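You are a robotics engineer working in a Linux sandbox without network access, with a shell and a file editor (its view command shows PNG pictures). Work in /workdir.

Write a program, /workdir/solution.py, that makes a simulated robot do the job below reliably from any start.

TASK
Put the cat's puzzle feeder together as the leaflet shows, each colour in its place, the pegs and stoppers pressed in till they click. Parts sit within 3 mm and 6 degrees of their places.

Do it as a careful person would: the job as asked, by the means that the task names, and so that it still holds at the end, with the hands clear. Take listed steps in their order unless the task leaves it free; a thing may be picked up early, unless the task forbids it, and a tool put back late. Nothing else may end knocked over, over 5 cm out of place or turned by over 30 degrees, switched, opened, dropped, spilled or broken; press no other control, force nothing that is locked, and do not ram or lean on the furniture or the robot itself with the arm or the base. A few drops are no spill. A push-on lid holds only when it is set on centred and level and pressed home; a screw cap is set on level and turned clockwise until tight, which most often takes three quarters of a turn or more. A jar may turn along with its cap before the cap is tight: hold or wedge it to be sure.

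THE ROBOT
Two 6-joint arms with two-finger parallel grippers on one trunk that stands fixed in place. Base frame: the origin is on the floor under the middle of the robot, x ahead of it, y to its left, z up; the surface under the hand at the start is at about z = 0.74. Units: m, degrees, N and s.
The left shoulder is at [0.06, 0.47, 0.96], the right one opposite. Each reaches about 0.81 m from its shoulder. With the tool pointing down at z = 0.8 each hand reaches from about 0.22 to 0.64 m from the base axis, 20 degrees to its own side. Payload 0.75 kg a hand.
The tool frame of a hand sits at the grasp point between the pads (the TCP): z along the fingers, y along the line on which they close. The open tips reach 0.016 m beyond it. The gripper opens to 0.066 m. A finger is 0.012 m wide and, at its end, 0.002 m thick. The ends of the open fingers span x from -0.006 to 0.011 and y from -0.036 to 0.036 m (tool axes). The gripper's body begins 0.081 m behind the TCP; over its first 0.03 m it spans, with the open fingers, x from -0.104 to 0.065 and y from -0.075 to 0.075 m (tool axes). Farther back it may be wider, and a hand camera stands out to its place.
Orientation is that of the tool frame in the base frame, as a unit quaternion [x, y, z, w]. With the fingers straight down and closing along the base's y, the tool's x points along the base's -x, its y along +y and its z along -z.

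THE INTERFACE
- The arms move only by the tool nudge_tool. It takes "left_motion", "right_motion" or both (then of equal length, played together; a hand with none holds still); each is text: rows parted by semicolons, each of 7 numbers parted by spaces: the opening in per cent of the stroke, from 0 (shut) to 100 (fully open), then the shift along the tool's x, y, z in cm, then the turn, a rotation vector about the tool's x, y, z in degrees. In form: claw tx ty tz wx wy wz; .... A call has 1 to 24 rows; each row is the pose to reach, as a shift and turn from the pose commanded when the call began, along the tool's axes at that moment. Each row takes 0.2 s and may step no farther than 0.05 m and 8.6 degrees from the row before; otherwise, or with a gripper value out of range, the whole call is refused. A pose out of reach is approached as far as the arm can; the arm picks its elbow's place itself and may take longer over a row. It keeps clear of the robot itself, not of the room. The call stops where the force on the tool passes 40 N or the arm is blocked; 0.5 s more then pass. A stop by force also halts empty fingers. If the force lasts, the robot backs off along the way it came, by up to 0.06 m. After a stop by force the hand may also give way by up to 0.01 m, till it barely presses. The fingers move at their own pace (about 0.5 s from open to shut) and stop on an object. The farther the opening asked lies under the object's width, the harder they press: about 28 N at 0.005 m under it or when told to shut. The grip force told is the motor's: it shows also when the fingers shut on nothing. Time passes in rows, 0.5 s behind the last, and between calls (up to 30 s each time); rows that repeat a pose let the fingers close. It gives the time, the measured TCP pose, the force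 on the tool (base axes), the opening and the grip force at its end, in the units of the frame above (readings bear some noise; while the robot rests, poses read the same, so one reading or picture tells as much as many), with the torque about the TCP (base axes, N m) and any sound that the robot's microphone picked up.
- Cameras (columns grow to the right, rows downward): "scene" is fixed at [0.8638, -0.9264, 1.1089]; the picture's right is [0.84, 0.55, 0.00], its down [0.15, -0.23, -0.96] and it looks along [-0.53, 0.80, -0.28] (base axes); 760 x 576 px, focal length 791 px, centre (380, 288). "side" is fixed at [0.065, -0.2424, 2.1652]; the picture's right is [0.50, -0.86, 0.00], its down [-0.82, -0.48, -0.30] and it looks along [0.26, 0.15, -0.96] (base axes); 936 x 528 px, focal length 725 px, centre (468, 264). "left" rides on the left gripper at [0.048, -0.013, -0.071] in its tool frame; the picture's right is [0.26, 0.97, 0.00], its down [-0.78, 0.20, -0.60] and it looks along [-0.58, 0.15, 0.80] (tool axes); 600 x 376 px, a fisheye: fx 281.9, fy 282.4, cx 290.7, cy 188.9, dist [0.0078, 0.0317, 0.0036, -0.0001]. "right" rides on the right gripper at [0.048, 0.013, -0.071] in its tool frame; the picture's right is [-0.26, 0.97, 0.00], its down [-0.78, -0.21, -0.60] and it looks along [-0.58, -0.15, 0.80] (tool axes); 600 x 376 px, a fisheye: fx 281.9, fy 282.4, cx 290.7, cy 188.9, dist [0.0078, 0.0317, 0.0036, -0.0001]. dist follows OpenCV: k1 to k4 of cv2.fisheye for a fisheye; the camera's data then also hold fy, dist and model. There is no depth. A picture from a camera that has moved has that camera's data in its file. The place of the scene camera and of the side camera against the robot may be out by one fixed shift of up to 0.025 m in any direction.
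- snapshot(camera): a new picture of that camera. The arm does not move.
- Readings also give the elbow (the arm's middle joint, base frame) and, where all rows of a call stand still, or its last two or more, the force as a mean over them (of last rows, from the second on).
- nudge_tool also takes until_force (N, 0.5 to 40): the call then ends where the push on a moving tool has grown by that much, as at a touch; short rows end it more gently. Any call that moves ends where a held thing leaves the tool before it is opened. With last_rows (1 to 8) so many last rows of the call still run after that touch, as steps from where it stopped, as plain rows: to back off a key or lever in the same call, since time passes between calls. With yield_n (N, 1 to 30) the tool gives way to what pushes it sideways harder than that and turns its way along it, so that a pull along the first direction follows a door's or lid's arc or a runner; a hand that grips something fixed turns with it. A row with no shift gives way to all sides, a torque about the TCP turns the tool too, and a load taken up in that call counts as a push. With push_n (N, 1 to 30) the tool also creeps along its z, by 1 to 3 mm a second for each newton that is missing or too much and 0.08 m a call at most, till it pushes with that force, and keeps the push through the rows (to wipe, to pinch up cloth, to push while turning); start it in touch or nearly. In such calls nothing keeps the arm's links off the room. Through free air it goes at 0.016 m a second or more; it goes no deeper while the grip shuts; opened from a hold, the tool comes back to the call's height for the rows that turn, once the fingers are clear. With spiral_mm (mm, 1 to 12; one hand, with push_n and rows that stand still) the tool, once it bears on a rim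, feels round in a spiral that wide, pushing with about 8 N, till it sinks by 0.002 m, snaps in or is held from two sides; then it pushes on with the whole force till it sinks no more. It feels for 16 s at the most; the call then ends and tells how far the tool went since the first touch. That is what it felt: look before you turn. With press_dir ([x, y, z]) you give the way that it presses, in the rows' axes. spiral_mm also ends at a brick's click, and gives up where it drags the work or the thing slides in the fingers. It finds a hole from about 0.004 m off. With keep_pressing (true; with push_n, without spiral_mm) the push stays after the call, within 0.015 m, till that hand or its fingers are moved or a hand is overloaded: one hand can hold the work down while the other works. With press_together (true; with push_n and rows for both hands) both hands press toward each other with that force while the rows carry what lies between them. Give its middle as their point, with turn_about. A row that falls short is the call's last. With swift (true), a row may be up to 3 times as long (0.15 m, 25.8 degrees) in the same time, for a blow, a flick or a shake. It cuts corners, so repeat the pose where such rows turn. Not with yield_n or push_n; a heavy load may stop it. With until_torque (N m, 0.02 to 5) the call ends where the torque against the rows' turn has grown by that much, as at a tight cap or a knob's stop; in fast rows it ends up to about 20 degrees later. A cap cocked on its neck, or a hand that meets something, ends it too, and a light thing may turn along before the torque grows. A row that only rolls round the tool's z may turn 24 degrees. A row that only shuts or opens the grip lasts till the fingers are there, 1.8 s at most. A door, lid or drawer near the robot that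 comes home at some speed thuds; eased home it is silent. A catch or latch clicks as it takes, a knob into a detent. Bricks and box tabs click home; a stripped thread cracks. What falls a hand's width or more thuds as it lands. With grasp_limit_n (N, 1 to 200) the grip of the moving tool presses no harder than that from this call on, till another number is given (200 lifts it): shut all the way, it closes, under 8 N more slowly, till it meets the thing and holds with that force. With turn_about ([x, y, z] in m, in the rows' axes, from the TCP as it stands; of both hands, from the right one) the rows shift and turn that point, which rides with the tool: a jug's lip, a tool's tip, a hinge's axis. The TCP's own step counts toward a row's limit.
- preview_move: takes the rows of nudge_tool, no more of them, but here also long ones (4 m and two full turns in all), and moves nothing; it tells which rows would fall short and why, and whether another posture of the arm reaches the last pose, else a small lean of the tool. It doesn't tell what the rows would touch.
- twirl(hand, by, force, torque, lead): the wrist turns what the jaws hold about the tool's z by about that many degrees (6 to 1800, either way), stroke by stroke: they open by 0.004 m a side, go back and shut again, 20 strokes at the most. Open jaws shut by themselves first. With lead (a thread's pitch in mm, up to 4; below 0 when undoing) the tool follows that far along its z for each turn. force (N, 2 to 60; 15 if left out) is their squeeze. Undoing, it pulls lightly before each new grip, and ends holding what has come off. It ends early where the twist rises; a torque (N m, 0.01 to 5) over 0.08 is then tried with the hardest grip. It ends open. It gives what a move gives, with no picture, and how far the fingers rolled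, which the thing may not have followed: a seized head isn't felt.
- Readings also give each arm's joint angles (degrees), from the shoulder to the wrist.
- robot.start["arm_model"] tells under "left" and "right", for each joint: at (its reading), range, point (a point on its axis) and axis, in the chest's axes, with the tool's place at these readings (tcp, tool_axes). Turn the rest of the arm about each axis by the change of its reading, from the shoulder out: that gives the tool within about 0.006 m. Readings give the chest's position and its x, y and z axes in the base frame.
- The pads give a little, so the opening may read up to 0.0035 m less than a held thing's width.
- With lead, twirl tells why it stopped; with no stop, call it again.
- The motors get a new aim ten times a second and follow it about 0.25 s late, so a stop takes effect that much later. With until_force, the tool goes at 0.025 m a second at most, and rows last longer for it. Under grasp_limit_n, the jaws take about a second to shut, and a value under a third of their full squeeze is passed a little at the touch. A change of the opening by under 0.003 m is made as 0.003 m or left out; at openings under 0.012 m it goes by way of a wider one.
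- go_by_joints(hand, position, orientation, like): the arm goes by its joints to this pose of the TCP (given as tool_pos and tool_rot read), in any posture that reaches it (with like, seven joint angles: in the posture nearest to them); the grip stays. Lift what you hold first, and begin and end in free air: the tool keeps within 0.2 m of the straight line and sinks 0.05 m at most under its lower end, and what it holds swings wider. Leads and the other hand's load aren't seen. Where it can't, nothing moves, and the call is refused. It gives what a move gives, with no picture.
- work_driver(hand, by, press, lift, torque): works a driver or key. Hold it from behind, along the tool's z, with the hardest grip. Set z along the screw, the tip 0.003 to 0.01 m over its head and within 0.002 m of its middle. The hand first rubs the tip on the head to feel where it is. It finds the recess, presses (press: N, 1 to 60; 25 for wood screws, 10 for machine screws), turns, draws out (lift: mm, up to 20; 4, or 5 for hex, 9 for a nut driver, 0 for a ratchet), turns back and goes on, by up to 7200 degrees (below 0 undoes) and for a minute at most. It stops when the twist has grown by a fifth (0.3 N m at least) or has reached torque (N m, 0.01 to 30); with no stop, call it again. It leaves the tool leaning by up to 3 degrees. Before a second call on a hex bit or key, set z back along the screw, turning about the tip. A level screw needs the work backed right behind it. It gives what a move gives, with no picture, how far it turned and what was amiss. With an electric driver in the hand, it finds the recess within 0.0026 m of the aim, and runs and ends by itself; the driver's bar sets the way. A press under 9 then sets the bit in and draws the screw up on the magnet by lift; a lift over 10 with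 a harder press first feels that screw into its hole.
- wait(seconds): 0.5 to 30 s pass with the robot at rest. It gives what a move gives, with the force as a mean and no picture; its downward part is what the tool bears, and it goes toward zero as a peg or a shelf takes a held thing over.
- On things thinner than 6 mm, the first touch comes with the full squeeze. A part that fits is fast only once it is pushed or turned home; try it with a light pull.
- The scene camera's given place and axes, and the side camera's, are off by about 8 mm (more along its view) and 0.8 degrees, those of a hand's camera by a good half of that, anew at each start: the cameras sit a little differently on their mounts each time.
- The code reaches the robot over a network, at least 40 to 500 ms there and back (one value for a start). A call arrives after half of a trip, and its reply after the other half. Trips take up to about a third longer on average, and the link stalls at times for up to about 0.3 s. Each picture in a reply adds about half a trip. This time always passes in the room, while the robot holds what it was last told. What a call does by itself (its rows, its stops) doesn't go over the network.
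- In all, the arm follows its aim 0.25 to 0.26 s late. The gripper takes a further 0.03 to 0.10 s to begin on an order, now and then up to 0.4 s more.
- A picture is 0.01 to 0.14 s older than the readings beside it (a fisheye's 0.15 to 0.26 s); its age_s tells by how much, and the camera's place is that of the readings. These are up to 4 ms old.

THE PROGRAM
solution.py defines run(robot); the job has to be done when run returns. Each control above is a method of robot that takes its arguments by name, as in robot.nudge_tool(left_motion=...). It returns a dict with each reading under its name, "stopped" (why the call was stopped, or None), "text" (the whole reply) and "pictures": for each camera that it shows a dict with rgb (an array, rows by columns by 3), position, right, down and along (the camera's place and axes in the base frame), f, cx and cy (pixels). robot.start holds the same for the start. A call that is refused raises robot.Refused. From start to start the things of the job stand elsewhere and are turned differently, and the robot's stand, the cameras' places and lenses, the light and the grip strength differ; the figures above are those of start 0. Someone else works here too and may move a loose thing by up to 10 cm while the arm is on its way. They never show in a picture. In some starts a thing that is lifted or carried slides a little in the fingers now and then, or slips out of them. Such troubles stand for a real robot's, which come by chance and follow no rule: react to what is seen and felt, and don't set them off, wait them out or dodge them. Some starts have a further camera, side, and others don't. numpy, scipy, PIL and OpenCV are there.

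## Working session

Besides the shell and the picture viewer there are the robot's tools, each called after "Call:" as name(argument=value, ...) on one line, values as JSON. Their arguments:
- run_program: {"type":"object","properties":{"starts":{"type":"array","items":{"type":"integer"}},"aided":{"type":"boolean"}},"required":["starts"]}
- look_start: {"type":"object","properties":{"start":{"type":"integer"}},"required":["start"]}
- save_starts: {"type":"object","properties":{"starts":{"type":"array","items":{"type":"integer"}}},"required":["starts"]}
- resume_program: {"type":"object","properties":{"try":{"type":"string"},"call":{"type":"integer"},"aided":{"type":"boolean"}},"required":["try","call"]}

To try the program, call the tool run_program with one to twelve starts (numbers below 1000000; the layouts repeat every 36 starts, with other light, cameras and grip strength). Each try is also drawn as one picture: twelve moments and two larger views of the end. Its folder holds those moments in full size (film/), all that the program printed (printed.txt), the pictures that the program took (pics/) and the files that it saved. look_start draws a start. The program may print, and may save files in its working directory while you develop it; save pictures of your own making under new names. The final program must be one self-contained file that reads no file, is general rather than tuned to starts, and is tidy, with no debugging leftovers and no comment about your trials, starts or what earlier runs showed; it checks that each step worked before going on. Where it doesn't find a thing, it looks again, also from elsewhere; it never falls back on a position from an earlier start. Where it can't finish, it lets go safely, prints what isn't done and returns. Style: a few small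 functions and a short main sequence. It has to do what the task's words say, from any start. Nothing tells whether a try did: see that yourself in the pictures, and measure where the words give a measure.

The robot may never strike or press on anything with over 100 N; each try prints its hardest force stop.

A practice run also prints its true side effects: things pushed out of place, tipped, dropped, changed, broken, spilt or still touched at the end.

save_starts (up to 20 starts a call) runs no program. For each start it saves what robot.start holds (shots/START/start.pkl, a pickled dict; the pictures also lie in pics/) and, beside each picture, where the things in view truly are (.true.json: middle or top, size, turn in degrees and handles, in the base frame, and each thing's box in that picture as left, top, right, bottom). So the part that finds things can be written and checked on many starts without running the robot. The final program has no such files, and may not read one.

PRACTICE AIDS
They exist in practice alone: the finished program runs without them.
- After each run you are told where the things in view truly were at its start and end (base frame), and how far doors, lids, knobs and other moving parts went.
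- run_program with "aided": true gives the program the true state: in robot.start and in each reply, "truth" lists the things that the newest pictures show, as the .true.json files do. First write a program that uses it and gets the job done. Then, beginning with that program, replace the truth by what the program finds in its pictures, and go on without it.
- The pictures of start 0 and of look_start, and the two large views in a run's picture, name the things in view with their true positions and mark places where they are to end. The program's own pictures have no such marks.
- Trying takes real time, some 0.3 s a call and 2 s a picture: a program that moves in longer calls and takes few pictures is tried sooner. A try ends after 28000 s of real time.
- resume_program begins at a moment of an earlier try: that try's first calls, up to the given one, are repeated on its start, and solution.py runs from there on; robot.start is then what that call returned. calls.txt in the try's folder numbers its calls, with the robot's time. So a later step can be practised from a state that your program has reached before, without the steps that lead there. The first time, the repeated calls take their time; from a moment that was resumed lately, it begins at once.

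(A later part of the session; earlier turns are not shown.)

```bash
cd /workdir; cat src/p4_arm.py src/p5_plan.py
```

```text
# ---------------------------------------------------------------- calibration and motion

class Rig:
    """A Kalman filter over the base's x, y and yaw on the mat and over four errors of each arm, six numbers each:
    those of its stand, of its joints and of its tool, and a passing one that fades as the posture changes."""
    PASSING = np.repeat([0.0012, 0.004], 3)

    def __init__(self):
        self.robot, self.state, self.postures = inv(flat_pose(0.45, 0, -np.pi / 2, MAT_HEIGHT)), np.zeros(51), {}
        self.spread = self.noise(0, [0.03, 0.03, 0.008, 0.008, 0.008, 0.01], [0.08, 0.02, 0.02, 0.08, 0.08, 0.08], np.repeat([0.002, 0.01], 3))

    @staticmethod
    def noise(base, stand=0, joints=0, tool=0):
        arm = [np.broadcast_to(sigma, 6) for sigma in (stand, joints, tool, 0)]
        return np.diag(np.concatenate([base * np.array([1, 1, 5]), *arm, *arm]) ** 2)

    @staticmethod
    def errors(side, state):
        return np.split(state[..., 3:27] if side > 0 else state[..., 27:], 4, -1)

    @property
    def base(self):
        return flat_pose(*self.state[:3])

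    def tool(self, side, q, x=0):
        """The tool's true pose at these joint readings."""
        stand, joints, tool, passing = self.errors(side, self.state + x)
        return self.robot @ twist(stand) @ links(side, q + joints)[1] @ twist(tool + passing)

    def joints(self, side, T):
        """The joint readings at which the tool truly stands at this pose."""
        stand, joints, tool, passing = self.errors(side, self.state)
        return solve_arm(side, inv(self.robot @ twist(stand)) @ T @ inv(twist(tool + passing))) - joints

    def camera(self, view):
        """The view's pose as the filter has it, and how that and the base's pose change with the state."""
        poses = self.tool(view.arm.side, view.q, 1e-6 * np.eye(52, 51, -1)) @ view.arm.mount
        return poses[0], np.vstack([untwist(inv(poses[0]) @ poses[1:]).T / 1e-6, np.eye(3, 51)])

    def jolt(self, base, mat=0):
        """Allows for the base and the mat to have moved by about so much."""
        self.spread = self.spread + self.noise(base, mat * np.array([1, 1, 0, 0, 0, 2]))

    def fade(self, side, q):
        kept, which = np.ones(51), self.errors(side, np.arange(51))[3]
        kept[which] = 0.98 * np.exp(-norm(q - self.postures.get(side, np.inf)) / (40 * DEG))
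        self.state, self.spread, self.postures[side] = kept * self.state, np.outer(kept, kept) * self.spread, q
        self.spread[which, which] += (1 - kept[which] ** 2) * self.PASSING ** 2
        self.jolt(3e-5, 3e-5)

    def gain(self, slopes):
        return np.linalg.solve(slopes @ self.spread @ slopes.T, slopes @ self.spread).T

    def adopt(self, view, base):
        """Takes over the poses that were found for the view and the base."""
        self.state[:3] = planar(base)
        self.fade(view.arm.side, view.q)
        for _ in range(5):
            camera, slopes = self.camera(view)
            self.state = self.state + self.gain(slopes)[:, :6] @ untwist(inv(camera) @ view.pose)

    def register(self, view, blockers):
        """Fits the mat and the base in the view and sets its pose. Returns whether both are where expected, as far as it can tell."""
        def frames(x):
            camera = inv(view.pose @ twist(x[:, :6]))
            return np.stack([camera @ shift(x[:, 9:]), camera @ flat_pose(*(self.state[:3] + x[:, 6:9]).T)], 1)

        def attempt(spread, wider, blurs):
            prior = block_diag(slopes @ spread @ slopes.T, np.eye(3) * 4e-4 ** 2)
            return fit(frames, targets, wider * prior, blurs, gap=0.016, trust=1 / wider), spread

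        self.fade(view.arm.side, view.q)
        view.pose, slopes = self.camera(view)
        targets = [(view, MAT, np.vstack([blockers, BASE.bounds(self.base)]) @ view.pose), (view, BASE, blockers @ view.pose)]
        found, spread = attempt(self.spread, 1, ())
        for moved, least in ((0, 0.5), (0.004, 0.75)):
            if (found.hits < 0.75 * found.counts - 5).any():
                again, doubt = attempt(self.spread + self.noise(moved, [moved / 2] * 2 + [0] * 3 + [moved]), 3, (7, 5, 3.5, 2.5, 1.5))
                if again.share > max(least, found.share + 20 / (found.counts.sum() + 5)):
                    found, spread = again, doubt
        grazing = outside(BASE.bounds(self.base)[:, :12], view.pose[None, :3, 3])[0, 0] > 1.2 * view.pose[2, 3]
        if (found.hits < 0.45 * found.counts - 12)[:1 if grazing else 2].any():
            return False
        self.spread = spread
        gain = self.gain(slopes)
        rest = np.eye(51) - gain @ slopes
        self.state, self.spread = self.state + gain @ found.x[:9], rest @ spread @ rest.T + gain @ found.spread[:9, :9] @ gain.T
        view.pose = self.camera(view)[0]
        return True


class Link:
    """The robot's controls, with the newest readings and whether the last catch that was heard took hold."""

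    def __init__(self, robot):
        self.robot, self.readings, self.latched = robot, robot.start, False

    def __call__(self, control, **arguments):
        try:
            reply = getattr(self.robot, control)(**arguments)
        except self.robot.Refused as refusal:
            raise Trouble(str(refusal))
        self.readings = {**self.readings, **reply}
        for sound in re.findall(r"\b(snap|click|pop)\b", " ".join(re.findall("heard:.*", reply["text"]))):
            self.latched = sound != "pop"
        return reply


class Arm:
    """One arm. Its joints stick and sag, so each order leads its aim by the lag that is to be expected."""
    STIFFNESS = np.array([120, 265, 280, 58, 100, 20])
    STILL = np.radians([0.04, 0.08, 0.08, 0.05, 0.05, 0.1])

    def __init__(self, link, rig, side):
        self.link, self.rig, self.side, self.name = link, rig, side, "left" if side > 0 else "right"
        self.mount, self.gains, self.opening, self.bias = MOUNTS[side], np.ones(3), STROKE, np.zeros((2, 6))
        self.held = self.grip = self.first_grip = self.order = None

    @property
    def q(self):
        turn = Rotation.from_quat(self.link.readings[self.name + "_tool_rot"]).as_matrix()
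        return solve_arm(self.side, pose(turn, self.link.readings[self.name + "_tool_pos"]))

    @property
    def width(self):
        return self.link.readings[self.name + "_grip_width"]

    def tool(self, q=None):
        return self.rig.tool(self.side, self.q if q is None else q)

    def joints(self, tool):
        return self.rig.joints(self.side, tool)

    def hulls(self):
        return hand_hulls(self.tool(), self.width)

    def order_for(self, q, way=0):
        """The order that brings the joints to q when they come along this way."""
        reach = 0.306 * np.sin(q[1] + 0.2) + 0.3 * np.sin(q[1] + q[2])
        falling, rising = self.bias + np.radians([[0.28, 3.8 * reach, 0.9, 0.1, 0.12, 0.3], [-0.28, 0.85 * reach, 0.1, -0.12, -0.06, -0.26]])
        return q - (rising + falling + (rising - falling) * np.clip(way / self.STILL, -1, 1)) / 2

    def jump(self, order):
        """Gives the joints one order, which lands more exactly than rows do, and lets the arm come to rest."""
        T = links(self.side, order)[1]
        reply = self.link("go_by_joints", hand=self.name, position=T[:3, 3].tolist(),
                          orientation=Rotation.from_matrix(T[:3, :3]).as_quat().tolist(), like=np.insert(order / DEG, 2, 0).tolist())
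        self.order = order
        self.link("wait", seconds=0.5)
        return reply["stopped"]

    def go(self, order):
        """Jumps to the order or, where that is refused, as it is near the other hand, goes there by rows."""
        try:
            stopped = self.jump(order)
        except Trouble:
            stopped = self.send([order] * 2)
        self.unless(stopped)

    def anchor(self):
        """Gives the arm a known order for where it stands, since rows count from the last order."""
        self.order = self.order_for(self.q)
        with suppress(Trouble):
            self.jump(self.order)

    def unless(self, stopped):
        if stopped:
            self.anchor()
            raise Trouble(stopped)

    def nudge(self, openings, rows, **options):
        rows = np.c_[np.clip(100 * openings / STROKE, 0, 100), rows * np.repeat([100, 1 / DEG], 3)]
        text = ";".join(" ".join(f"{v:.4f}" for v in row) for row in rows)
        return self.link("nudge_tool", **{self.name + "_motion": text}, **options)["stopped"]

    def send(self, orders, opening=None):
        """Plays joint orders as rows, adding rows where a step is too long. The opening changes half way."""
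        before, self.opening, path = self.opening, self.opening if opening is None else opening, [self.order]
        for order in orders:
            poses = links(self.side, np.linspace(path[-1], order, 9))[1]
            steps = untwist(inv(poses[:-1]) @ poses[1:]) * 8
            rows = 1 + int(max(norm(steps[:, :3]).max() / 0.044, norm(steps[:, 3:]).max() / (7.8 * DEG)))
            path += list(np.linspace(path[-1], order, rows + 1)[1:])
        path, openings = np.array(path), np.where(np.arange(len(path)) < 0.4 * (len(path) - 2), before, self.opening)
        for some in np.array_split(np.arange(1, len(path)), 1 + (len(path) - 2) // 24):
            stopped = self.nudge(openings[some], untwist(inv(links(self.side, self.order)[1]) @ links(self.side, path[some])[1]))
            self.order = path[some[-1]]
            self.unless(stopped or abs(self.q - self.order).max() > 8 * DEG and "the arm fell short")

    def follow(self, path, opening=None):
        """Moves through joint readings, after taking up the joints' play."""
        path = [self.q, *path]
        ways = np.diff(path, axis=0)
        orders = [self.order_for(q, way) for q, way in zip(path, [ways[0], *ways])]
        self.send(orders + orders[-1:], opening)

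    def glide(self, tool):
        """Moves the tool in a straight line."""
        start = self.tool()
        self.follow(self.near(self.joints(start @ twist(np.linspace(0, 1, 4)[1:, None] * untwist(inv(start) @ tool)))))

    def near(self, q):
        if abs(q - self.q).max() > 60 * DEG:
            raise Trouble("the arm can't go straight there")
        return q

    def step(self, tool, push=0, at=TIP):
        """A short move to a pose, at which a point of the tool is to push straight down with that force."""
        q = self.near(self.joints(tool))
        heights = carry(self.tool(q + 1e-6 * np.eye(7, 6, -1)), at[None])[:, 0, 2]
        q = q - (heights[1:] - heights[0]) / 1e-6 * push / self.STIFFNESS
        self.go(self.order_for(q, q - self.q))

    def creep(self, tool):
        """A short move in free air, which teaches the lags."""
        way = self.joints(tool) - self.q
        self.step(tool)
        error = np.clip(self.q - self.joints(tool), -0.4 * DEG, 0.4 * DEG) * [way < -2 * self.STILL, way > 2 * self.STILL]
        self.bias = np.clip(self.bias + [0.25, 0.25, 0.15, 0.1, 0.1, 0.1] * error, -0.6 * DEG, 0.6 * DEG)

    def seek(self):
        """Feels round for the hole under the held part."""
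        here, below = links(self.side, self.joints(shift([0 * Z, -0.01 * Z]) @ self.tool()))[1]
        way = unit((below - here)[:3, 3] @ links(self.side, self.order)[1][:3, :3])
        self.nudge(np.full(2, self.opening), np.zeros((2, 6)), push_n=4, spiral_mm=4, press_dir=way.tolist())
        self.anchor()

    def squeeze(self, opening):
        self.send([self.order] * 3, opening)

    def let_go(self, opening):
        self.held = None
        self.squeeze(opening)
        self.glide(self.tool() @ shift(-BACK * Z))


# ---------------------------------------------------------------- parts and grasps

@dataclass(eq=False)
class Kind:
    """A kind of part, which may look like any of its paints. Its goals lie in the base's frame, its racks in the mat's.
    It rests with one of ups upward, goes into its hole by entry, and has found that hole once it is in by lead."""
    name: str
    shape: Shape
    paints: list
    turns: np.ndarray
    ups: list
    grasps: list
    goals: list
    entry: float
    racks: list = field(default_factory=list)
    clicks: bool = False
    lead: float = 0.003


@dataclass(eq=False)
class Part:
    """A part that was found. It counts as seen with a score of least or more; barred lists where the tips couldn't get to it."""
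    kind: Kind
    pose: np.ndarray
    goal: object = None
    score: float = 0.0
    least: float = 1.0
    fittings: int = 0
    barred: list = field(default_factory=list)

    @property
    def centre(self):
        return carry(self.pose, self.kind.shape.middle[None])[0]


@dataclass(eq=False)
class Grasp:
    """The tool's pose in the part's frame. The risk counts only when the part is fitted; a rough grasp never fits it."""
    pose: np.ndarray
    width: float
    cost: float = 0.0
    risk: float = 0.0

    @property
    def rough(self):
        return self.risk == np.inf


def pinches(width, depth, leans, *points, turn=np.eye(4), risk=0):
    """Grasps that close along the turned y axis, with the tips depth past a point (y, z, cost)."""
    return [Grasp(shift((0, y, z)) @ turn @ aim((0, 0, 0), 0, lean) @ shift(depth * Z - TIP), width, cost, risk)
            for y, z, cost in points for lean in leans]


def places(spots, z):
    return [shift((*spot, z)) for spot in spots]


ROUND, HALF = spin(2, np.arange(0, 360, 15) * DEG), spin(2, np.array([0, np.pi]))
UP, DOWN, X_UP, Y_UP, ACROSS = np.eye(4), spin(0, np.pi), spin(1, -np.pi / 2), spin(0, np.pi / 2), spin(2, np.pi / 2)
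STEEP, SIDEWAYS, BELOW = np.arange(-60, 61, 10), np.array([-120, -105, -90, -75, 75, 90, 105, 120]), np.array([-150, 150, 180])
SLANT = np.r_[STEEP, -55, -45, 45, 55, SIDEWAYS]
KIT = [
    Kind("post", POST, [Paint(50, 0.06, 0.27, bright=85)], HALF, [X_UP, Y_UP],
         pinches(0.022, 0.003, SLANT, (0, 0.04, 0), (0, 0.054, 0.2), (0, 0.07, 0.8)) + pinches(0.022, 0.003, SIDEWAYS, (0, 0.025, 0.4))
         + pinches(0.014, 0.004, SLANT, (0, 0.045, 0.1), turn=ACROSS),
         places(POST_HOLES, 0.008), 0.014, places([(-0.365, 0.025), (-0.305, 0.025)], 0)),
    Kind("drum", DRUM, [Paint(-63, 0.06)], np.vstack([ROUND, DOWN @ ROUND]), [X_UP],
         pinches(0.038, 0.008, np.arange(40, 141, 10), (0, 0, 0), (0, 0.022, 0.6), (0, -0.022, 0.6)),
         [shift((-0.075, 0.06, 0.072)) @ X_UP], 0.023),
    Kind("stopper", STOPPER, [Paint(-30, -0.004, 0.04, 0, 100, 1.1, 0.007, 0.06), Paint(25, -0.035, 0.11, 0, 90, 0.85)],
         HALF, [X_UP, Y_UP, DOWN],
         pinches(0.0214, 0.001, np.r_[SLANT, BELOW], (0, 0.007, 0))
         + pinches(0.0136, 0.001, np.r_[SLANT, BELOW], (0, 0.007, 0), turn=ACROSS, risk=3)
         + pinches(0.0128, 0.001, np.r_[SIDEWAYS, BELOW], (0, -0.008, 0.5), turn=ACROSS)
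         + pinches(0.026, 0.001, np.arange(-90, 90, 10), (0, -0.001, 0.8), turn=Y_UP),
         places(POST_HOLES, 0.093), 0.014, clicks=True),
    Kind("tall peg", TALL, [Paint(152, 0.08)], ROUND, [X_UP],
         pinches(0.018, 0.004, SLANT, (0, 0.034, 0)) + pinches(0.018, 0.004, SIDEWAYS, (0, 0.012, 0.2)),
         places(TALL_HOLES, DECK), 0.013, places(PEG_RACK, 0.014), True, 0.001),
    Kind("short peg", SHORT, [Paint(52, 0.27, dark=85)], ROUND, [X_UP],
         pinches(0.018, 0.004, SLANT, (0, 0.018, 0)) + pinches(0.018, 0.004, SIDEWAYS, (0, 0.005, 0.3))
         + pinches(0.0096, 0.003, SIDEWAYS, (0, -0.008, 0.8)),
         places(SHORT_HOLES, DECK), 0.013, places(PEG_RACK, 0.014), True, 0.001),
    Kind("fence", FENCE, [Paint(213, 0.1)], HALF, [X_UP],
         pinches(0.006, 0.004, np.r_[-60:61:5, SIDEWAYS], (0, 0.025, 0), (0.02, 0.024, 0.6), (-0.02, 0.024, 0.6),
                 (0.028, 0.029, 1.2), (-0.028, 0.029, 1.2), turn=ACROSS)
         + pinches(0.04, 0.0015, (-20, 0, 20), (0, 0.02, 1), turn=X_UP @ ACROSS),
         places(FENCE_SLOTS, 0.008), 0.014, places([(u, -0.085) for u in (0.244, 0.29, 0.336)], 0)),
    Kind("well", WELL, [Paint(50, -0.025, 0.08, dark=70)], ROUND, [UP, spin(0, 0.6), X_UP, DOWN],
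         pinches(0.044, 0.002, SLANT, (0, 0.022, 0)) + pinches(0.044, 0.002, np.r_[SIDEWAYS, BELOW], (0, 0.008, 0.3)),
         places(RECESSES, 0.008), 0.014),
    *[Kind(name + " cover", COVER, [Paint(hue, dull)], ROUND, [UP, spin(0, 0.6), spin(0, 2.3)],
           pinches(0.0154, 0.002, STEEP, (0, 0.02, 0)) + pinches(0.048, 0.003, np.r_[SIDEWAYS, BELOW], (0, 0.009, 0.8)),
           places([spot], 0.031), 0.007)
      for name, hue, dull, spot in zip(("red", "yellow", "blue"), (31, 80, 252), (0.16, 0.17, 0.1), RECESSES)]]


def rests(kind):
    """The ways in which a kind may lie, flat or leaning, without those that look alike."""
    leans = twist(np.c_[np.zeros((5, 3)), [0, 0.4, -0.4, 0, 0], [0, 0, 0, 0.4, -0.4], np.zeros(5)])
    poses = (ROUND[:, None, None] @ leans[:, None] @ np.array(kind.ups)).reshape(-1, 4, 4)
    sides = (poses[:, None] @ kind.turns)[..., :3, 0]
    looks = np.c_[poses[:, :3, 2], np.einsum("nki,nkj->nij", sides, sides).reshape(-1, 9) / len(kind.turns)]
    return poses[np.unique((looks * 9.7).round(), axis=0, return_index=True)[1]]


BULK = [grid([-0.012, 0.012], np.linspace(-0.06, 0.06, 7), [-0.097], [0.02]), grid([-0.089, -0.066, -0.04], [-0.012, 0.012], [-0.1, -0.122], [0.021]),
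        grid([0.048], [-0.014, 0.014], [-0.083, -0.1], [0.022]), grid([0], [0], [-0.145, -0.2], [0.045])]
BACK, LIFT = 0.05, 0.04


def hand(opening):
    """Groups of spheres (x, y, z, radius) that cover the hand, tips first, with more room the farther they lie from the tips."""
    tip = np.array([(x, y, 0.0155, 0) for y in (0, 0.0023) for x in (-0.0013, 0.0036, 0.0084)])
    root = np.array([(x, y, -0.05, 0.002) for x, y in ((-0.025, 0.0085), (0, 0.0085), (0.0215, 0.0085),
                                                       (-0.025, 0.0185), (0, 0.027), (0.0215, 0.031))])
    slices = [np.vstack(some) for some in np.split(np.array([tip + t * (root - tip) for t in np.linspace(0, 1, 12) ** 1.4]), 4)]
    finger = [group + [0, opening / 2, 0, 0] for group in (*slices, grid([-0.015, 0.018], [0.018], [-0.056, -0.074], [0.015]))]
    return [group * [1, side, 1, 1] for group in finger for side in (1, -1)] + BULK


def swept(width, opening):
    """Spheres for the hand as it comes in with that opening and shuts to that width, with nothing else deep in its jaws."""
    jaws = grid([-0.016, 0, 0.016], [0], [-0.034, -0.048], [0.005])
    return np.vstack(hand(opening) + hand(width)[:10] + [jaws] + [group - [0, 0, BACK, 0.004] for group in BULK])


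def hand_hulls(tool, opening):
    return np.array([np.c_[Shape.SIDES, -(group[:, :3] @ Shape.SIDES.T + group[:, 3:]).max(0)] for group in hand(opening)]) @ inv(tool)


def gaps(tools, spheres, hulls):
    """The gap between the spheres, carried by each tool pose, and each convex body: (poses, bodies)."""
    points, radius = carry(tools, spheres[:, :3]).astype(np.float32), spheres[:, 3].astype(np.float32)
    out = np.ones((len(tools), len(hulls)))
    for i in np.flatnonzero((outside(hulls, tools[:, :3, 3] - 0.08 * tools[:, :3, 2]) < 0.2).any(1)):
        out[:, i] = (outside(hulls[i].astype(np.float32), points.reshape(-1, 3)).reshape(len(tools), -1) - radius).min(1)
    return out


def crowding(gap, scale=0.003):
    return np.where(gap.min(-1) > -scale, np.exp(-np.maximum(gap, -scale) / scale).sum(-1), np.inf)


def body_gap(q):
    """The gap between the back of a hand and the robot's bench or that arm's foot."""
    spheres = np.vstack(BULK)
    x, y, z = np.moveaxis(carry(links(1, q)[1], spheres[:, :3]), -1, 0)
    return (np.minimum(np.maximum(x - 0.17, z - 0.835), np.maximum(np.hypot(x - 0.06, y - 0.47) - 0.1, z - 0.92)) - spheres[:, 3]).min(-1)


def strain(q, spare=3.5):
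    """What joint angles cost: nothing in the middle of their ranges, too much beyond them or at the robot's body.
    The shoulder keeps so many degrees to spare, which it needs in order to press."""
    room = np.minimum(q - LIMITS[0], LIMITS[1] - q - np.radians([0, spare, 0, 0, 0, 0])) / np.radians([5, 5, 15, 20, 10, 8])
    room = np.concatenate([room, (body_gap(q)[..., None] - 0.008) / 0.02], -1)
    return np.where(room.min(-1) > 0, np.exp(-np.maximum(room, 0)).sum(-1), np.inf)


SLACKS = [(0.016, 0), (0.008, 0.5), (0.004, 2)]


def stances(arm, kind, T, grasps, hulls, pressing):
    """For each grasp of a part at T, the best of its like ways: the cost, the tool's pose and the opening."""
    tools = T @ kind.turns @ np.array([grasp.pose for grasp in grasps])[:, None]
    cost = ((np.arccos(np.clip(-tools[..., 2, 2], -1, 1)) / (70 * DEG)) ** 2 + 4 * tools[..., 2, 1] ** 2
            + np.where((tools[..., 2, 2] < -0.1) & (abs(tools[..., 2, 1]) < 0.65), 0, np.inf))
    ok = np.isfinite(cost)
    q = arm.joints(np.array([tools[ok], tools[ok] @ shift(-BACK * Z), shift(LIFT * Z) @ tools[ok]]))
    cost[ok] += strain(q, 3.5 * pressing).max(0) + np.where(abs(q - q[0]).max((0, 2)) < 40 * DEG, 0, np.inf)
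    widths = np.array([grasp.width for grasp in grasps])
    crowd, opening = np.full(cost.shape, np.inf), np.zeros(cost.shape)
    for width, (slack, extra) in product(set(widths), SLACKS):
        ok = np.isfinite(cost) & (widths == width)[:, None] & (crowd > extra)
        if ok.any():
            value = 2 * crowding(gaps(tools[ok], swept(width, min(width + slack, STROKE)), hulls)) + extra
            opening[ok], crowd[ok] = np.where(value < crowd[ok], width + slack, opening[ok]), np.minimum(value, crowd[ok])
    best = np.arange(len(grasps)), np.argmin(cost + crowd, 1)
    return (cost + crowd)[best] + [grasp.cost for grasp in grasps], tools[best], np.minimum(opening[best], STROKE)
```

```bash
cd /workdir; cat src/p6_cell.py src/p7_route.py
```

```text
# ---------------------------------------------------------------- the work cell

FAINT, LIKELY, SURE = 0.3, 0.5, 0.68
SQUARE = grid(np.arange(-2, 3), np.arange(-2, 3), [0])


def odds(T):
    """Parts seldom lie upside down."""
    return 0.8 if T[2, 2] < -0.5 else 1.0


def likeliest(shape, paint, poses, plane, views, masks):
    """The few poses that best cover the paint and meet edges: one from each row at most, moved a little in the plane."""
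    inner, ranked = carry(poses, shape.middle + 0.9 * (shape.samples - shape.middle)), []
    fill = painted(paint, inner.reshape(len(poses), -1, 3), views, masks).reshape(inner.shape[:3]).mean(-1)
    for i in np.argsort(-fill.max(1))[:90]:
        near, edges, count = shift(0.0015 * plane) @ poses[i, fill[i].argmax()], 0, 10
        for view, camera in ((view, inv(view.pose)) for view in views[:3]):
            outline = view.outline(shape, camera @ near[12], 0.015)
            edges, count = edges + view.match(outline, camera @ near, 1.5), count + outline[2].sum()
        T = near[edges.argmax()]
        ranked.append((edges.max() / count * np.sqrt(fill[i].max()) * odds(T) / (1 + spill(paint, shape, T, views[:2], masks)), T))
    return [T for _, T in sorted(ranked, key=lambda one: -one[0])[:4]]


class Cell:
    """The two arms and all that is known about the table."""
    GROUND = Shape(block(0, 0, 3, 3, -0.2, TABLE))

    def __init__(self, robot):
        self.link, self.rig = Link(robot), Rig()
        self.arms = [Arm(self.link, self.rig, side) for side in (-1, 1)]
        self.parts, self.views, self.hints, self.blanks = [], [], [], []
        self.oriented, self.stray, self.leaflet, self.lost_at = False, False, None, None

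    def fixtures(self):
        hulls = [self.GROUND.hulls, MAT.hulls, BASE.bounds(self.rig.base)] if self.oriented else [self.GROUND.hulls]
        return np.vstack(hulls + ([] if self.leaflet is None else [LEAFLET.bounds(self.leaflet)]))

    def things(self, *but):
        for arm in self.arms:
            if arm.held:
                arm.held.pose = arm.tool() @ arm.grip
        for part in self.parts:
            if part.goal is not None:
                part.pose = self.rig.base @ part.goal
        return np.vstack([BASE.hulls[:0]] + [part.kind.shape.bounds(part.pose) for part in self.parts if part not in but])

    def obstacles(self, *but):
        return np.vstack([self.fixtures(), self.things(*but)])

    def loose(self, kind):
        return [part for part in self.parts if part.kind is kind and part.goal is None]

    def lacks(self, kind):
        return len(kind.goals) - sum(part.kind is kind for part in self.parts)

    def snap(self, arm):
        return self.link("snapshot", camera=arm.name)["pictures"][arm.name]

    def look(self, arm):
        view = View(self.snap(arm), arm)
        self.stray = not self.rig.register(view, np.vstack([self.things(), self.other(arm).hulls()]))
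        return view

    def watch(self, arm):
        """A look before a fine move, for which the mat and the base have to be in their places."""
        view = self.look(arm)
        if self.stray:
            raise Trouble("the base or the mat has moved")
        return view

    def route(self, arm, start, end):
        """Joint readings from start to end, arched up and drawn in as far as the scene calls for."""
        def gap(q):
            return np.minimum(gaps(arm.tool(q), spheres, hulls).min(1), body_gap(q) + 0.01)

        spheres, hulls = np.vstack(hand(arm.width)), np.vstack([self.obstacles(arm.held), self.other(arm).hulls()])
        if arm.held:
            spheres = np.vstack([spheres, np.c_[carry(arm.grip, arm.held.kind.shape.samples), np.zeros(40)]])
        t, best = np.linspace(0, 1, 25)[:, None], (-np.inf, None)
        need = np.minimum(0.03, np.minimum(gap(start[None]) + 0.1 * t, gap(end[None]) + 0.1 * (1 - t)))[:, 0] - 0.004
        for rise, tuck in ((0, 0), (4, 0), (8, 0), (14, 0), (14, 12), (22, 10), (30, 25), (45, 35)):
            arch = np.minimum(1, 6 * np.minimum(t, 1 - t)) * np.radians([0, -rise - tuck / 2, tuck, 0, 0, 0])
            path = start + np.clip(1.2 * t - 0.1 if rise else t, 0, 1) * (end - start) + arch
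            room = (gap(path) - need).min()
            best = max(best, (room, path[[2, 4, 12, 20, 22, 24]] if rise else path[[12, 24]]), key=lambda one: one[0])
            if room > 0:
                break
        return list(best[1])

    def park(self, arm):
        self.travel(arm, solve_arm(arm.side, aim((0.3, 0.48 * arm.side, 1.03), 0)))

    def travel(self, arm, end, opening=None):
        arm.follow(self.route(arm, arm.q, end) + [end], opening)

    def other(self, arm):
        return self.arms[self.arms[0] is arm]

    def use(self, arm):
        """Gets the other arm out of the way."""
        other = self.other(arm)
        if links(other.side, other.q)[1][1, 3] * other.side < 0.44:
            self.park(other)

    def viewpoint(self, arm, target, distance, heading=90):
        """The joint readings and their cost for a clear view of the target, looking toward about that heading."""
        headings, leans = grid(np.arange(0, 360, 15), np.arange(-15, 50, 10)).T
        tools = spin(2, headings * DEG) @ spin(1, np.pi - leans * DEG)
        tools = shift(target) @ tools @ shift(-arm.mount[:3, 3] - distance * unit(np.array([-0.26, 0.04 * arm.side, 1])))
        q = arm.joints(tools)
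        cost = strain(q) + ((leans + 10) / 45) ** 2 + (1 - np.cos((headings - heading) * DEG)) + 0.1 * norm(q - arm.q)
        cost += crowding(gaps(tools, np.vstack(hand(STROKE)), self.obstacles()) - 0.025, 0.02)
        return cost.min(), q[cost.argmin()]

    def look_at(self, target, distance, heading=90):
        cost, q, arm = min(((*self.viewpoint(arm, target, distance, heading), arm) for arm in self.arms if not arm.held),
                           key=lambda one: one[0])
        if np.isfinite(cost):
            self.use(arm)
            self.travel(arm, q, STROKE)
            return self.look(arm)

    def orient(self):
        """Finds each camera's mount, the base and the mat, and with them each arm's first calibration."""
        spots = grid(np.arange(0.26, 0.64, 0.012), np.arange(-0.24, 0.2, 0.012), np.arange(0, 360, 6) * DEG)
        for arm in self.arms:
            arm.anchor()
        for arm in self.arms:
            self.use(arm)
            pictures = [self.link.robot.start["pictures"][arm.name]]
            for x, y, heading in ((0.33, 0.1, -20), (0.28, 0.05, -10), (0.42, 0.12, -15), (0.36, 0.2, -50), (0.3, 0.14, 0)):
                self.travel(arm, solve_arm(arm.side, aim((x, y * arm.side, 1.01), heading * arm.side, -6)), STROKE)
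                pictures.append(self.snap(arm))
                arm.mount, match = find_mount(pictures, arm)
                guesses = self.rig.robot @ flat_pose(*spots.T, MAT_HEIGHT)
                if match > 0.8 - 0.05 * len(pictures) and self.place_view(View(pictures[-1], arm), guesses, not self.oriented):
                    break
            else:
                raise Trouble("the base was not found")
        self.find_leaflet()

    def find_base(self):
        """Finds the base and the mat again, if a view of the whole confirms that one of them has moved."""
        spots = grid(*[np.arange(-0.13, 0.131, 0.01)] * 2, np.arange(-45, 46, 5) * DEG)
        for heading in (90, 45, 135):
            view = self.look_at(self.rig.base[:3, 3], 0.3, heading)
            if view and (not self.stray or self.place_view(view, self.rig.base @ flat_pose(*spots.T), True, 0.7) and not self.stray):
                return
        raise Trouble("the base was not found again")

    def place_view(self, view, guesses, anew, strict=1.0):
        """Calibrates the view's arm by the base; anew also finds the mat, and the base's place on it."""
        T, found = sweep(BASE, guesses, [view], np.array([0.01, 0.01, 0.015, 0.08, 0.08, 0.05]), (7, 5, 3.5, 2.5, 1.5))
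        if found.share < 0.7 * strict or found.hits.sum() < 170 * strict:
            return False
        base = flat_pose(*planar(T)) if anew else self.rig.base
        view.pose = base @ inv(T) @ view.pose
        if anew:
            spots = grid(*(base[:2, 3:] + np.arange(-0.18, 0.181, 0.008)), np.arange(-12, 13, 2) * DEG)
            T, found = sweep(MAT, flat_pose(*spots.T), [view], np.array([5, 5, 1, 3, 3, 15]) * 1e-3, (5, 3.5, 2.5, 1.5))
            if found.share < 0.6 * strict or found.hits.sum() < 120 * strict:
                return False
            back = inv(flat_pose(*planar(T)))
            view.pose, self.rig.robot, self.views = back @ view.pose, back @ self.rig.robot, []
            self.leaflet, self.oriented = None if self.leaflet is None else back @ self.leaflet, True
            base = back @ base
            self.rig.jolt(0.004, 0.005)
        self.rig.adopt(view, base)
        self.stray = not self.rig.register(view, self.things())
        self.views.append(view)
        return True

    def find_leaflet(self):
        spots = grid(np.arange(-0.35, 0.35, 0.015), np.arange(0.13, 0.36, 0.01), np.arange(-30, 31, 3) * DEG)
        self.leaflet = sweep(LEAFLET, flat_pose(*spots.T) @ LEAN, self.views, np.array([10, 4, 6, 5, 20, 20]) * 1e-3, (5, 3.5, 2.5, 1.5))[0]

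    def balance(self, arm):
        """Sets the camera's white balance by the mat."""
        spots, tones = grid(np.arange(-0.41, 0.41, 0.01), np.arange(-0.165, 0.135, 0.01), [0]), []
        for view in (view for view in self.views if view.arm is arm):
            points = carry(inv(view.pose), spots)
            seen = view.sees(points, self.fixtures()[2:] @ view.pose)
            tones.append(view.sample(view.rgb, view.project(points)[None])[0][seen])
        arm.gains = np.array([92, 104, 109]) / np.median(np.vstack(tones), 0)

    def hiding(self, *but):
        """What may hide a part, as a function of the view."""
        hulls = np.vstack([self.fixtures()[1:], self.things(*but)])
        return lambda view: hulls @ view.pose

    def unexplained(self, view):
        """The part of the picture that shows neither the fingers, the leaflet nor a known part."""
        mask, camera = view.clear.copy(), inv(view.pose)
        for shape, T in [(LEAFLET, self.leaflet)] + [(part.kind.shape, part.pose) for part in self.parts]:
            points = carry(camera @ T, shape.points)
            if points[:, 2].max() > 0:
                view.blot(mask, points[cv2.convexHull(view.project(points).astype(np.float32), returnPoints=False)[:, 0]]
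                          if shape is not LEAFLET else points)
        return mask

    def best_views(self, views, point, most=4):
        local = [carry(inv(view.pose), point[None]) for view in views]
        hide = self.fixtures()[-1:]
        ranked = [(norm(p)[0] ** 2 / p[0, 2], i) for i, p in enumerate(local) if views[i].sees(p, hide @ views[i].pose)[0]]
        return [views[i] for _, i in sorted(ranked)[:most]]

    def terrain(self):
        """The height of the fixtures' tops, as a function of points."""
        spots, hulls = grid(np.arange(-0.7, 0.7, 0.002), np.arange(-0.3, 0.4, 0.002), [0]), self.fixtures()[:-1]
        heights = np.max([np.where(outside(hull[None, :12], spots)[0] < 0, -hull[12, 3], TABLE) for hull in hulls], 0).reshape(700, 350)
        return lambda p: heights[np.clip((p[..., 0] * 500 + 350.5).astype(int), 0, 699), np.clip((p[..., 1] * 500 + 150.5).astype(int), 0, 349)]

    def guesses(self, kind, paint, spot, views, masks, ground):
        """The likeliest resting poses near a spot."""
        shape = kind.shape
        poses = shift(spot + 0.17 * shape.radius * SQUARE) @ rests(kind)[:, None] @ shift(-shape.middle)
        rim = carry(poses, shape.samples)
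        poses[..., 2, 3] += (ground(rim) - rim[..., 2]).max(-1)
        return likeliest(shape, paint, poses, SQUARE, views, masks)

    def weigh(self, kind, T, views, sigma=(2, 2, 2, 100, 100, 100), blurs=(2.5, 1.5)):
        """Fits a part's outline near T and rates it by its edges and its paint."""
        T, found = fit_pose(kind.shape, T, views, np.array(sigma) * 1e-3, shift(carry(T, kind.shape.middle[None])[0]),
                            self.hiding(), blurs=blurs, gap=0.008)
        points = carry(T, kind.shape.middle + 0.85 * (kind.shape.samples - kind.shape.middle))
        fills = [painted(paint, points[None], views, [view.clear for view in views])[0] for paint in kind.paints]
        fill = np.average(fills, 1, 1e-3 + (outside(self.fixtures(), points) > 0).all(0)).max()
        return Part(kind, T, score=found.share * fill ** 0.25 * odds(T))

    @staticmethod
    def patches(shape, paint, masks, ground):
        """The spots on the table where the views show a patch of the paint of about the shape's size, the plainest first."""
        spots = grid(np.linspace(-0.62, 0.62, 310), np.arange(-0.2, 0.38, 0.004), [0]).reshape(310, -1, 3)
        spots[..., 2] = ground(spots) + np.ptp(shape.corners, axis=0).min() / 2
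        heat, blur = painted(paint, spots, masks.keys(), masks.values()), shape.radius / 0.016
        heat[(outside(MAT.hulls[1:, :12], spots.reshape(-1, 3)) < 0.004).any(0).reshape(heat.shape)] *= 0.4
        heat = cv2.GaussianBlur(heat, (0, 0), blur) - 1.3 * cv2.GaussianBlur(heat, (0, 0), 3 * blur)
        peaks = (heat == cv2.dilate(heat, np.ones((5, 5)))) & (heat > 0.04)
        return spots[peaks][np.argsort(-heat[peaks])][:14]

    def search(self, kind, views, least=LIKELY):
        """Adds the missing parts of a kind that the views show at least so well, and notes fainter ones for a closer look."""
        missing, ground, found = self.lacks(kind), self.terrain(), []
        masks = {view: self.unexplained(view) for view in views}
        for T in self.homes(kind):
            near = self.best_views(views, carry(T, kind.shape.middle[None])[0])
            found += [self.weigh(kind, T, near, (1, 1, 1, 10, 10, 10), ())] if near else []
        for paint in kind.paints:
            for spot in self.patches(kind.shape, paint, masks, ground):
                near = self.best_views(views, spot)
                if near and sum(part.score > SURE for part in self.apart(found)) < missing:
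                    found += [self.weigh(kind, T, near) for T in self.guesses(kind, paint, spot, near, [masks[view] for view in near], ground)]
        for part in found:
            part.score -= 0.05 * min(3, sum(norm(blank - part.centre) < 0.015 for blank in self.blanks))
        found = self.apart(found)
        self.parts += [replace(part, least=least) for part in found if part.score > least][:missing]
        self.hints += [part.centre for part in found if FAINT < part.score <= least][:2 * self.lacks(kind)]

    def homes(self, kind):
        """The poses in which a kind stands in its rack or in the base."""
        return kind.racks + [self.rig.base @ goal for goal in kind.goals]

    def apart(self, found):
        """The best of the found parts that don't run into each other or into known ones."""
        kept = []
        for part in sorted(found, key=lambda one: -one.score):
            hulls = np.vstack([self.things()] + [other.kind.shape.bounds(other.pose) for other in kept])
            shape = part.kind.shape
            core = carry(part.pose, shape.middle + 0.7 * (shape.samples - shape.middle))
            if (outside(hulls, core) < 0).any(0).mean() < 0.1:
                kept.append(part)
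        return kept

# ---------------------------------------------------------------- planning

BERTH, HARD = np.array([0, 0, 0, 0.0025]), 10


@dataclass
class Leg:
    """One hand's share of a move: where it takes the part and, for a hand-over, where it then holds it out."""
    arm: Arm
    grasp: Grasp
    tool: np.ndarray
    opening: float
    offer: np.ndarray = None


@dataclass(eq=False)
class Stop:
    """A pose of a part, which it enters from that height above. rest is the cost of getting from there to the goal."""
    pose: np.ndarray
    entry: float = 0.0
    rest: float = 100.0
    goal: object = None

    def rate(self, arms, kind, grasps, hulls, only=None):
        """Works out what it costs each arm to hold the part here by each grasp."""
        self.arms, self.grasps = arms, grasps
        self.ways = {arm: stances(arm, kind, self.pose, grasps, hulls, self.entry > 0) for arm in arms if only in (None, arm)}
        self.cost = np.array([self.ways[arm][0] if arm in self.ways else np.full(len(grasps), np.inf) for arm in arms])
        if self.entry:
            self.cost += [1 + (self.pose @ grasp.pose)[2, :3] @ SIGHT for grasp in grasps]
        return self

    def leg(self, index):
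        i, k = np.unravel_index(index, self.cost.shape)
        _, tools, openings = self.ways[self.arms[i]]
        return Leg(self.arms[i], self.grasps[k], tools[k], openings[k])


def clear_spots(cell, part):
    """Spots with room for the part: before each arm, between them, and on the base away from its holes."""
    spots, base = grid(np.arange(-0.52, 0.53, 0.01), np.arange(-0.14, 0.18, 0.01), [0]), cell.rig.base
    spots[:, 2] = cell.terrain()(spots)
    on_base, rims = spots[:, 2] == DECK, np.vstack([carry(base, BASE.points), MAT.points])
    room = np.minimum(KDTree(rims[:, :2]).query(spots[:, :2])[0] + 0.008 * (spots[:, 2] <= 0),
                      outside(np.vstack([MAT.hulls[1:], cell.things(part)])[:, :12], spots).min(0))
    worth = np.minimum(room - part.kind.shape.radius, 0.05) * 5 - 9 * (room < 0.9 * part.kind.shape.radius + 0.004)
    wishes = carry(cell.rig.robot, np.array([[x, y, MAT_HEIGHT] for x, y in ((0.45, -0.4), (0.4, 0), (0.45, 0.4), (0.38, 0))]))
    return [spots[np.argmax(worth - norm(spots - wish) - 20 * (on_base != (i == 3)))] for i, wish in enumerate(wishes)]


def grounded(shape, T, low=np.inf):
    """The pose T, moved so that the shape stands over the origin and nothing, nor the height low, is under it."""
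    return shift(-min(low, carry(T, shape.corners)[:, 2].min()) * Z - carry(T, shape.middle[None])[0] * [1, 1, 0]) @ T


def spare_stops(cell, part):
    """Where the part may be put down for a while: in a free rack or on a clear spot."""
    kind, things = part.kind, cell.things(part)
    stops = [Stop(T, kind.entry) for T in kind.racks if (outside(things, carry(T, kind.shape.samples)) > 0).all()]
    for spot, up in product(clear_spots(cell, part), kind.ups[:2 if kind.turns is HALF else 1]):
        stops += [Stop(T) for T in shift(spot) @ ROUND[::24 if up is UP else 3] @ grounded(kind.shape, up)]
    return stops


def last_resorts(cell, arm):
    """Stops at which the hand can lay its part down, however that lies in the fingers."""
    hanging = grounded(arm.held.kind.shape, aim(0 * Z, 0, 15) @ arm.grip, -0.02)
    return [Stop(T, rest=200) for spot in clear_spots(cell, arm.held) for T in shift(spot) @ ROUND[::3] @ hanging]


def rough_grasps(cell, part, hulls):
    """The best few shallow or skewed grasps, which only serve to get the part out of a tight spot."""
    skews = grid([0], [0], [0, -0.0025], [-0.3, 0, 0.3], [0], [-0.35, 0, 0.35])
    grasps = [Grasp(grasp.pose @ shift(TIP) @ twist(skew) @ shift(-TIP), grasp.width + 0.006 * norm(skew), grasp.cost + 2 + 3 * norm(skew), np.inf)
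              for grasp in part.kind.grasps for skew in skews]
    cost = Stop(part.pose).rate(cell.arms, part.kind, grasps, hulls).cost.min(0)
    return [grasps[i] for i in np.argsort(cost)[:12] if np.isfinite(cost[i])]


def chart(cell, part, goal, grasps, hulls):
    """The goal and the spare stops, rated, each with its cost to the goal."""
    stops = [Stop(cell.rig.base @ goal, part.kind.entry, 0, goal)] + spare_stops(cell, part)
    for stop in stops:
        stop.rate(cell.arms, part.kind, grasps, hulls)
    stops[0].cost += [grasp.risk for grasp in grasps]
    for stop in stops[1:] * 2:
        stop.rest = min(stop.rest, 2 + min((stop.cost + after.cost).min() + after.rest for after in stops))
    return stops


def hand_overs(cell, kind, here, onward, hulls):
    """Ways to pass the part to the other hand: their cost and their legs."""
    firm = np.where([grasp.rough for grasp in here.grasps], np.inf, here.cost)
    count = np.isfinite(firm).sum()
    for index in np.argsort(firm, axis=None)[:count:1 + count // 40]:
        first = here.leg(index)
        for lean, roll in product((45, 70), range(-135, 180, 45)):
            offer = cell.rig.robot @ aim((0.42, 0, MAT_HEIGHT + 0.16), -75 * first.arm.side, lean, roll)
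            cost = firm.flat[index] + strain(first.arm.joints(offer)) + 3
            if np.isfinite(cost):
                both = np.vstack([hulls, hand_hulls(offer, first.grasp.width) - BERTH])
                air = Stop(offer @ inv(first.grasp.pose)).rate(cell.arms, kind, here.grasps, both, cell.other(first.arm))
                total = cost + air.cost + np.where([grasp.rough for grasp in here.grasps], np.inf, onward)
                if np.isfinite(total).any():
                    yield total.min(), [replace(first, offer=offer), air.leg(total.argmin())]


def choose(cell, parts, goal, doubt):
    """The part that is easiest to bring to the goal; one that lies on the base comes first."""
    def effort(part):
        here, end = (Stop(T).rate(cell.arms, part.kind, part.kind.grasps, cell.obstacles(part)).cost for T in (part.pose, cell.rig.base @ goal))
        on_base = outside(BASE.bounds(cell.rig.base)[:, :12], part.centre[None])[0, 0] < 0
        return min((here + end + [grasp.risk for grasp in part.kind.grasps]).min(), 6) + min(here.min(), 12) + 2 * doubt * RNG.exponential() - 50 * on_base
    return min(parts, key=effort)


def holds(cell, part, hulls, doubt=0):
    """The part's stop, rated for its own grasps and, if these are poor, for rough ones too."""
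    here = Stop(part.pose).rate(cell.arms, part.kind, part.kind.grasps, hulls)
    if here.cost.min() + doubt > 4:
        here.rate(cell.arms, part.kind, part.kind.grasps + rough_grasps(cell, part, hulls), hulls)
    return here


def obstacles_at_step(cell, part):
    """What will be in the way when the part's turn comes."""
    step = KIT.index(part.kind)
    built = [kind.shape.bounds(cell.rig.base @ goal) for kind in KIT[:step] for goal in kind.goals]
    return np.vstack([cell.obstacles(*[other for other in cell.parts if other.goal is None and other.kind in KIT[:step + 1]]), *built])


def trapped(cell, part):
    """Whether the part will be hard to take when its turn comes, or much harder than now."""
    later = holds(cell, part, obstacles_at_step(cell, part)).cost.min()
    return later > HARD or later > 5 and later > holds(cell, part, cell.obstacles(part)).cost.min() + 2


def plan(cell, part, goal, doubt, aside=False):
    """The legs of the part's next move and the stops that it may go to. With doubt, other grasps get their turn."""
    hulls = cell.obstacles(part)
    here = holds(cell, part, hulls, doubt)
    tips = np.array([carry(tools, TIP[None])[:, 0] for _, tools, _ in here.ways.values()])
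    here.cost += doubt * RNG.exponential(size=here.cost.shape) + 3 * sum(norm(tips - spot) < 0.005 for spot in part.barred)
    end, *spares = chart(cell, part, goal, here.grasps, hulls)
    stops = spares if aside else [end, *spares]
    onward = np.min([np.minimum(stop.cost + stop.rest, 30) for stop in stops], 0)
    ways = [((here.cost + onward).min(), [here.leg(np.argmin(here.cost + onward))])]
    if ways[0][0] > 7:
        ways += hand_overs(cell, part.kind, here, onward, hulls)
    cost, legs = min(ways, key=lambda way: way[0])
    if np.isinf(cost):
        raise Trouble(f"no way to take the {part.kind.name}")
    end.rest = legs[-1].grasp.risk
    return legs, stops
```

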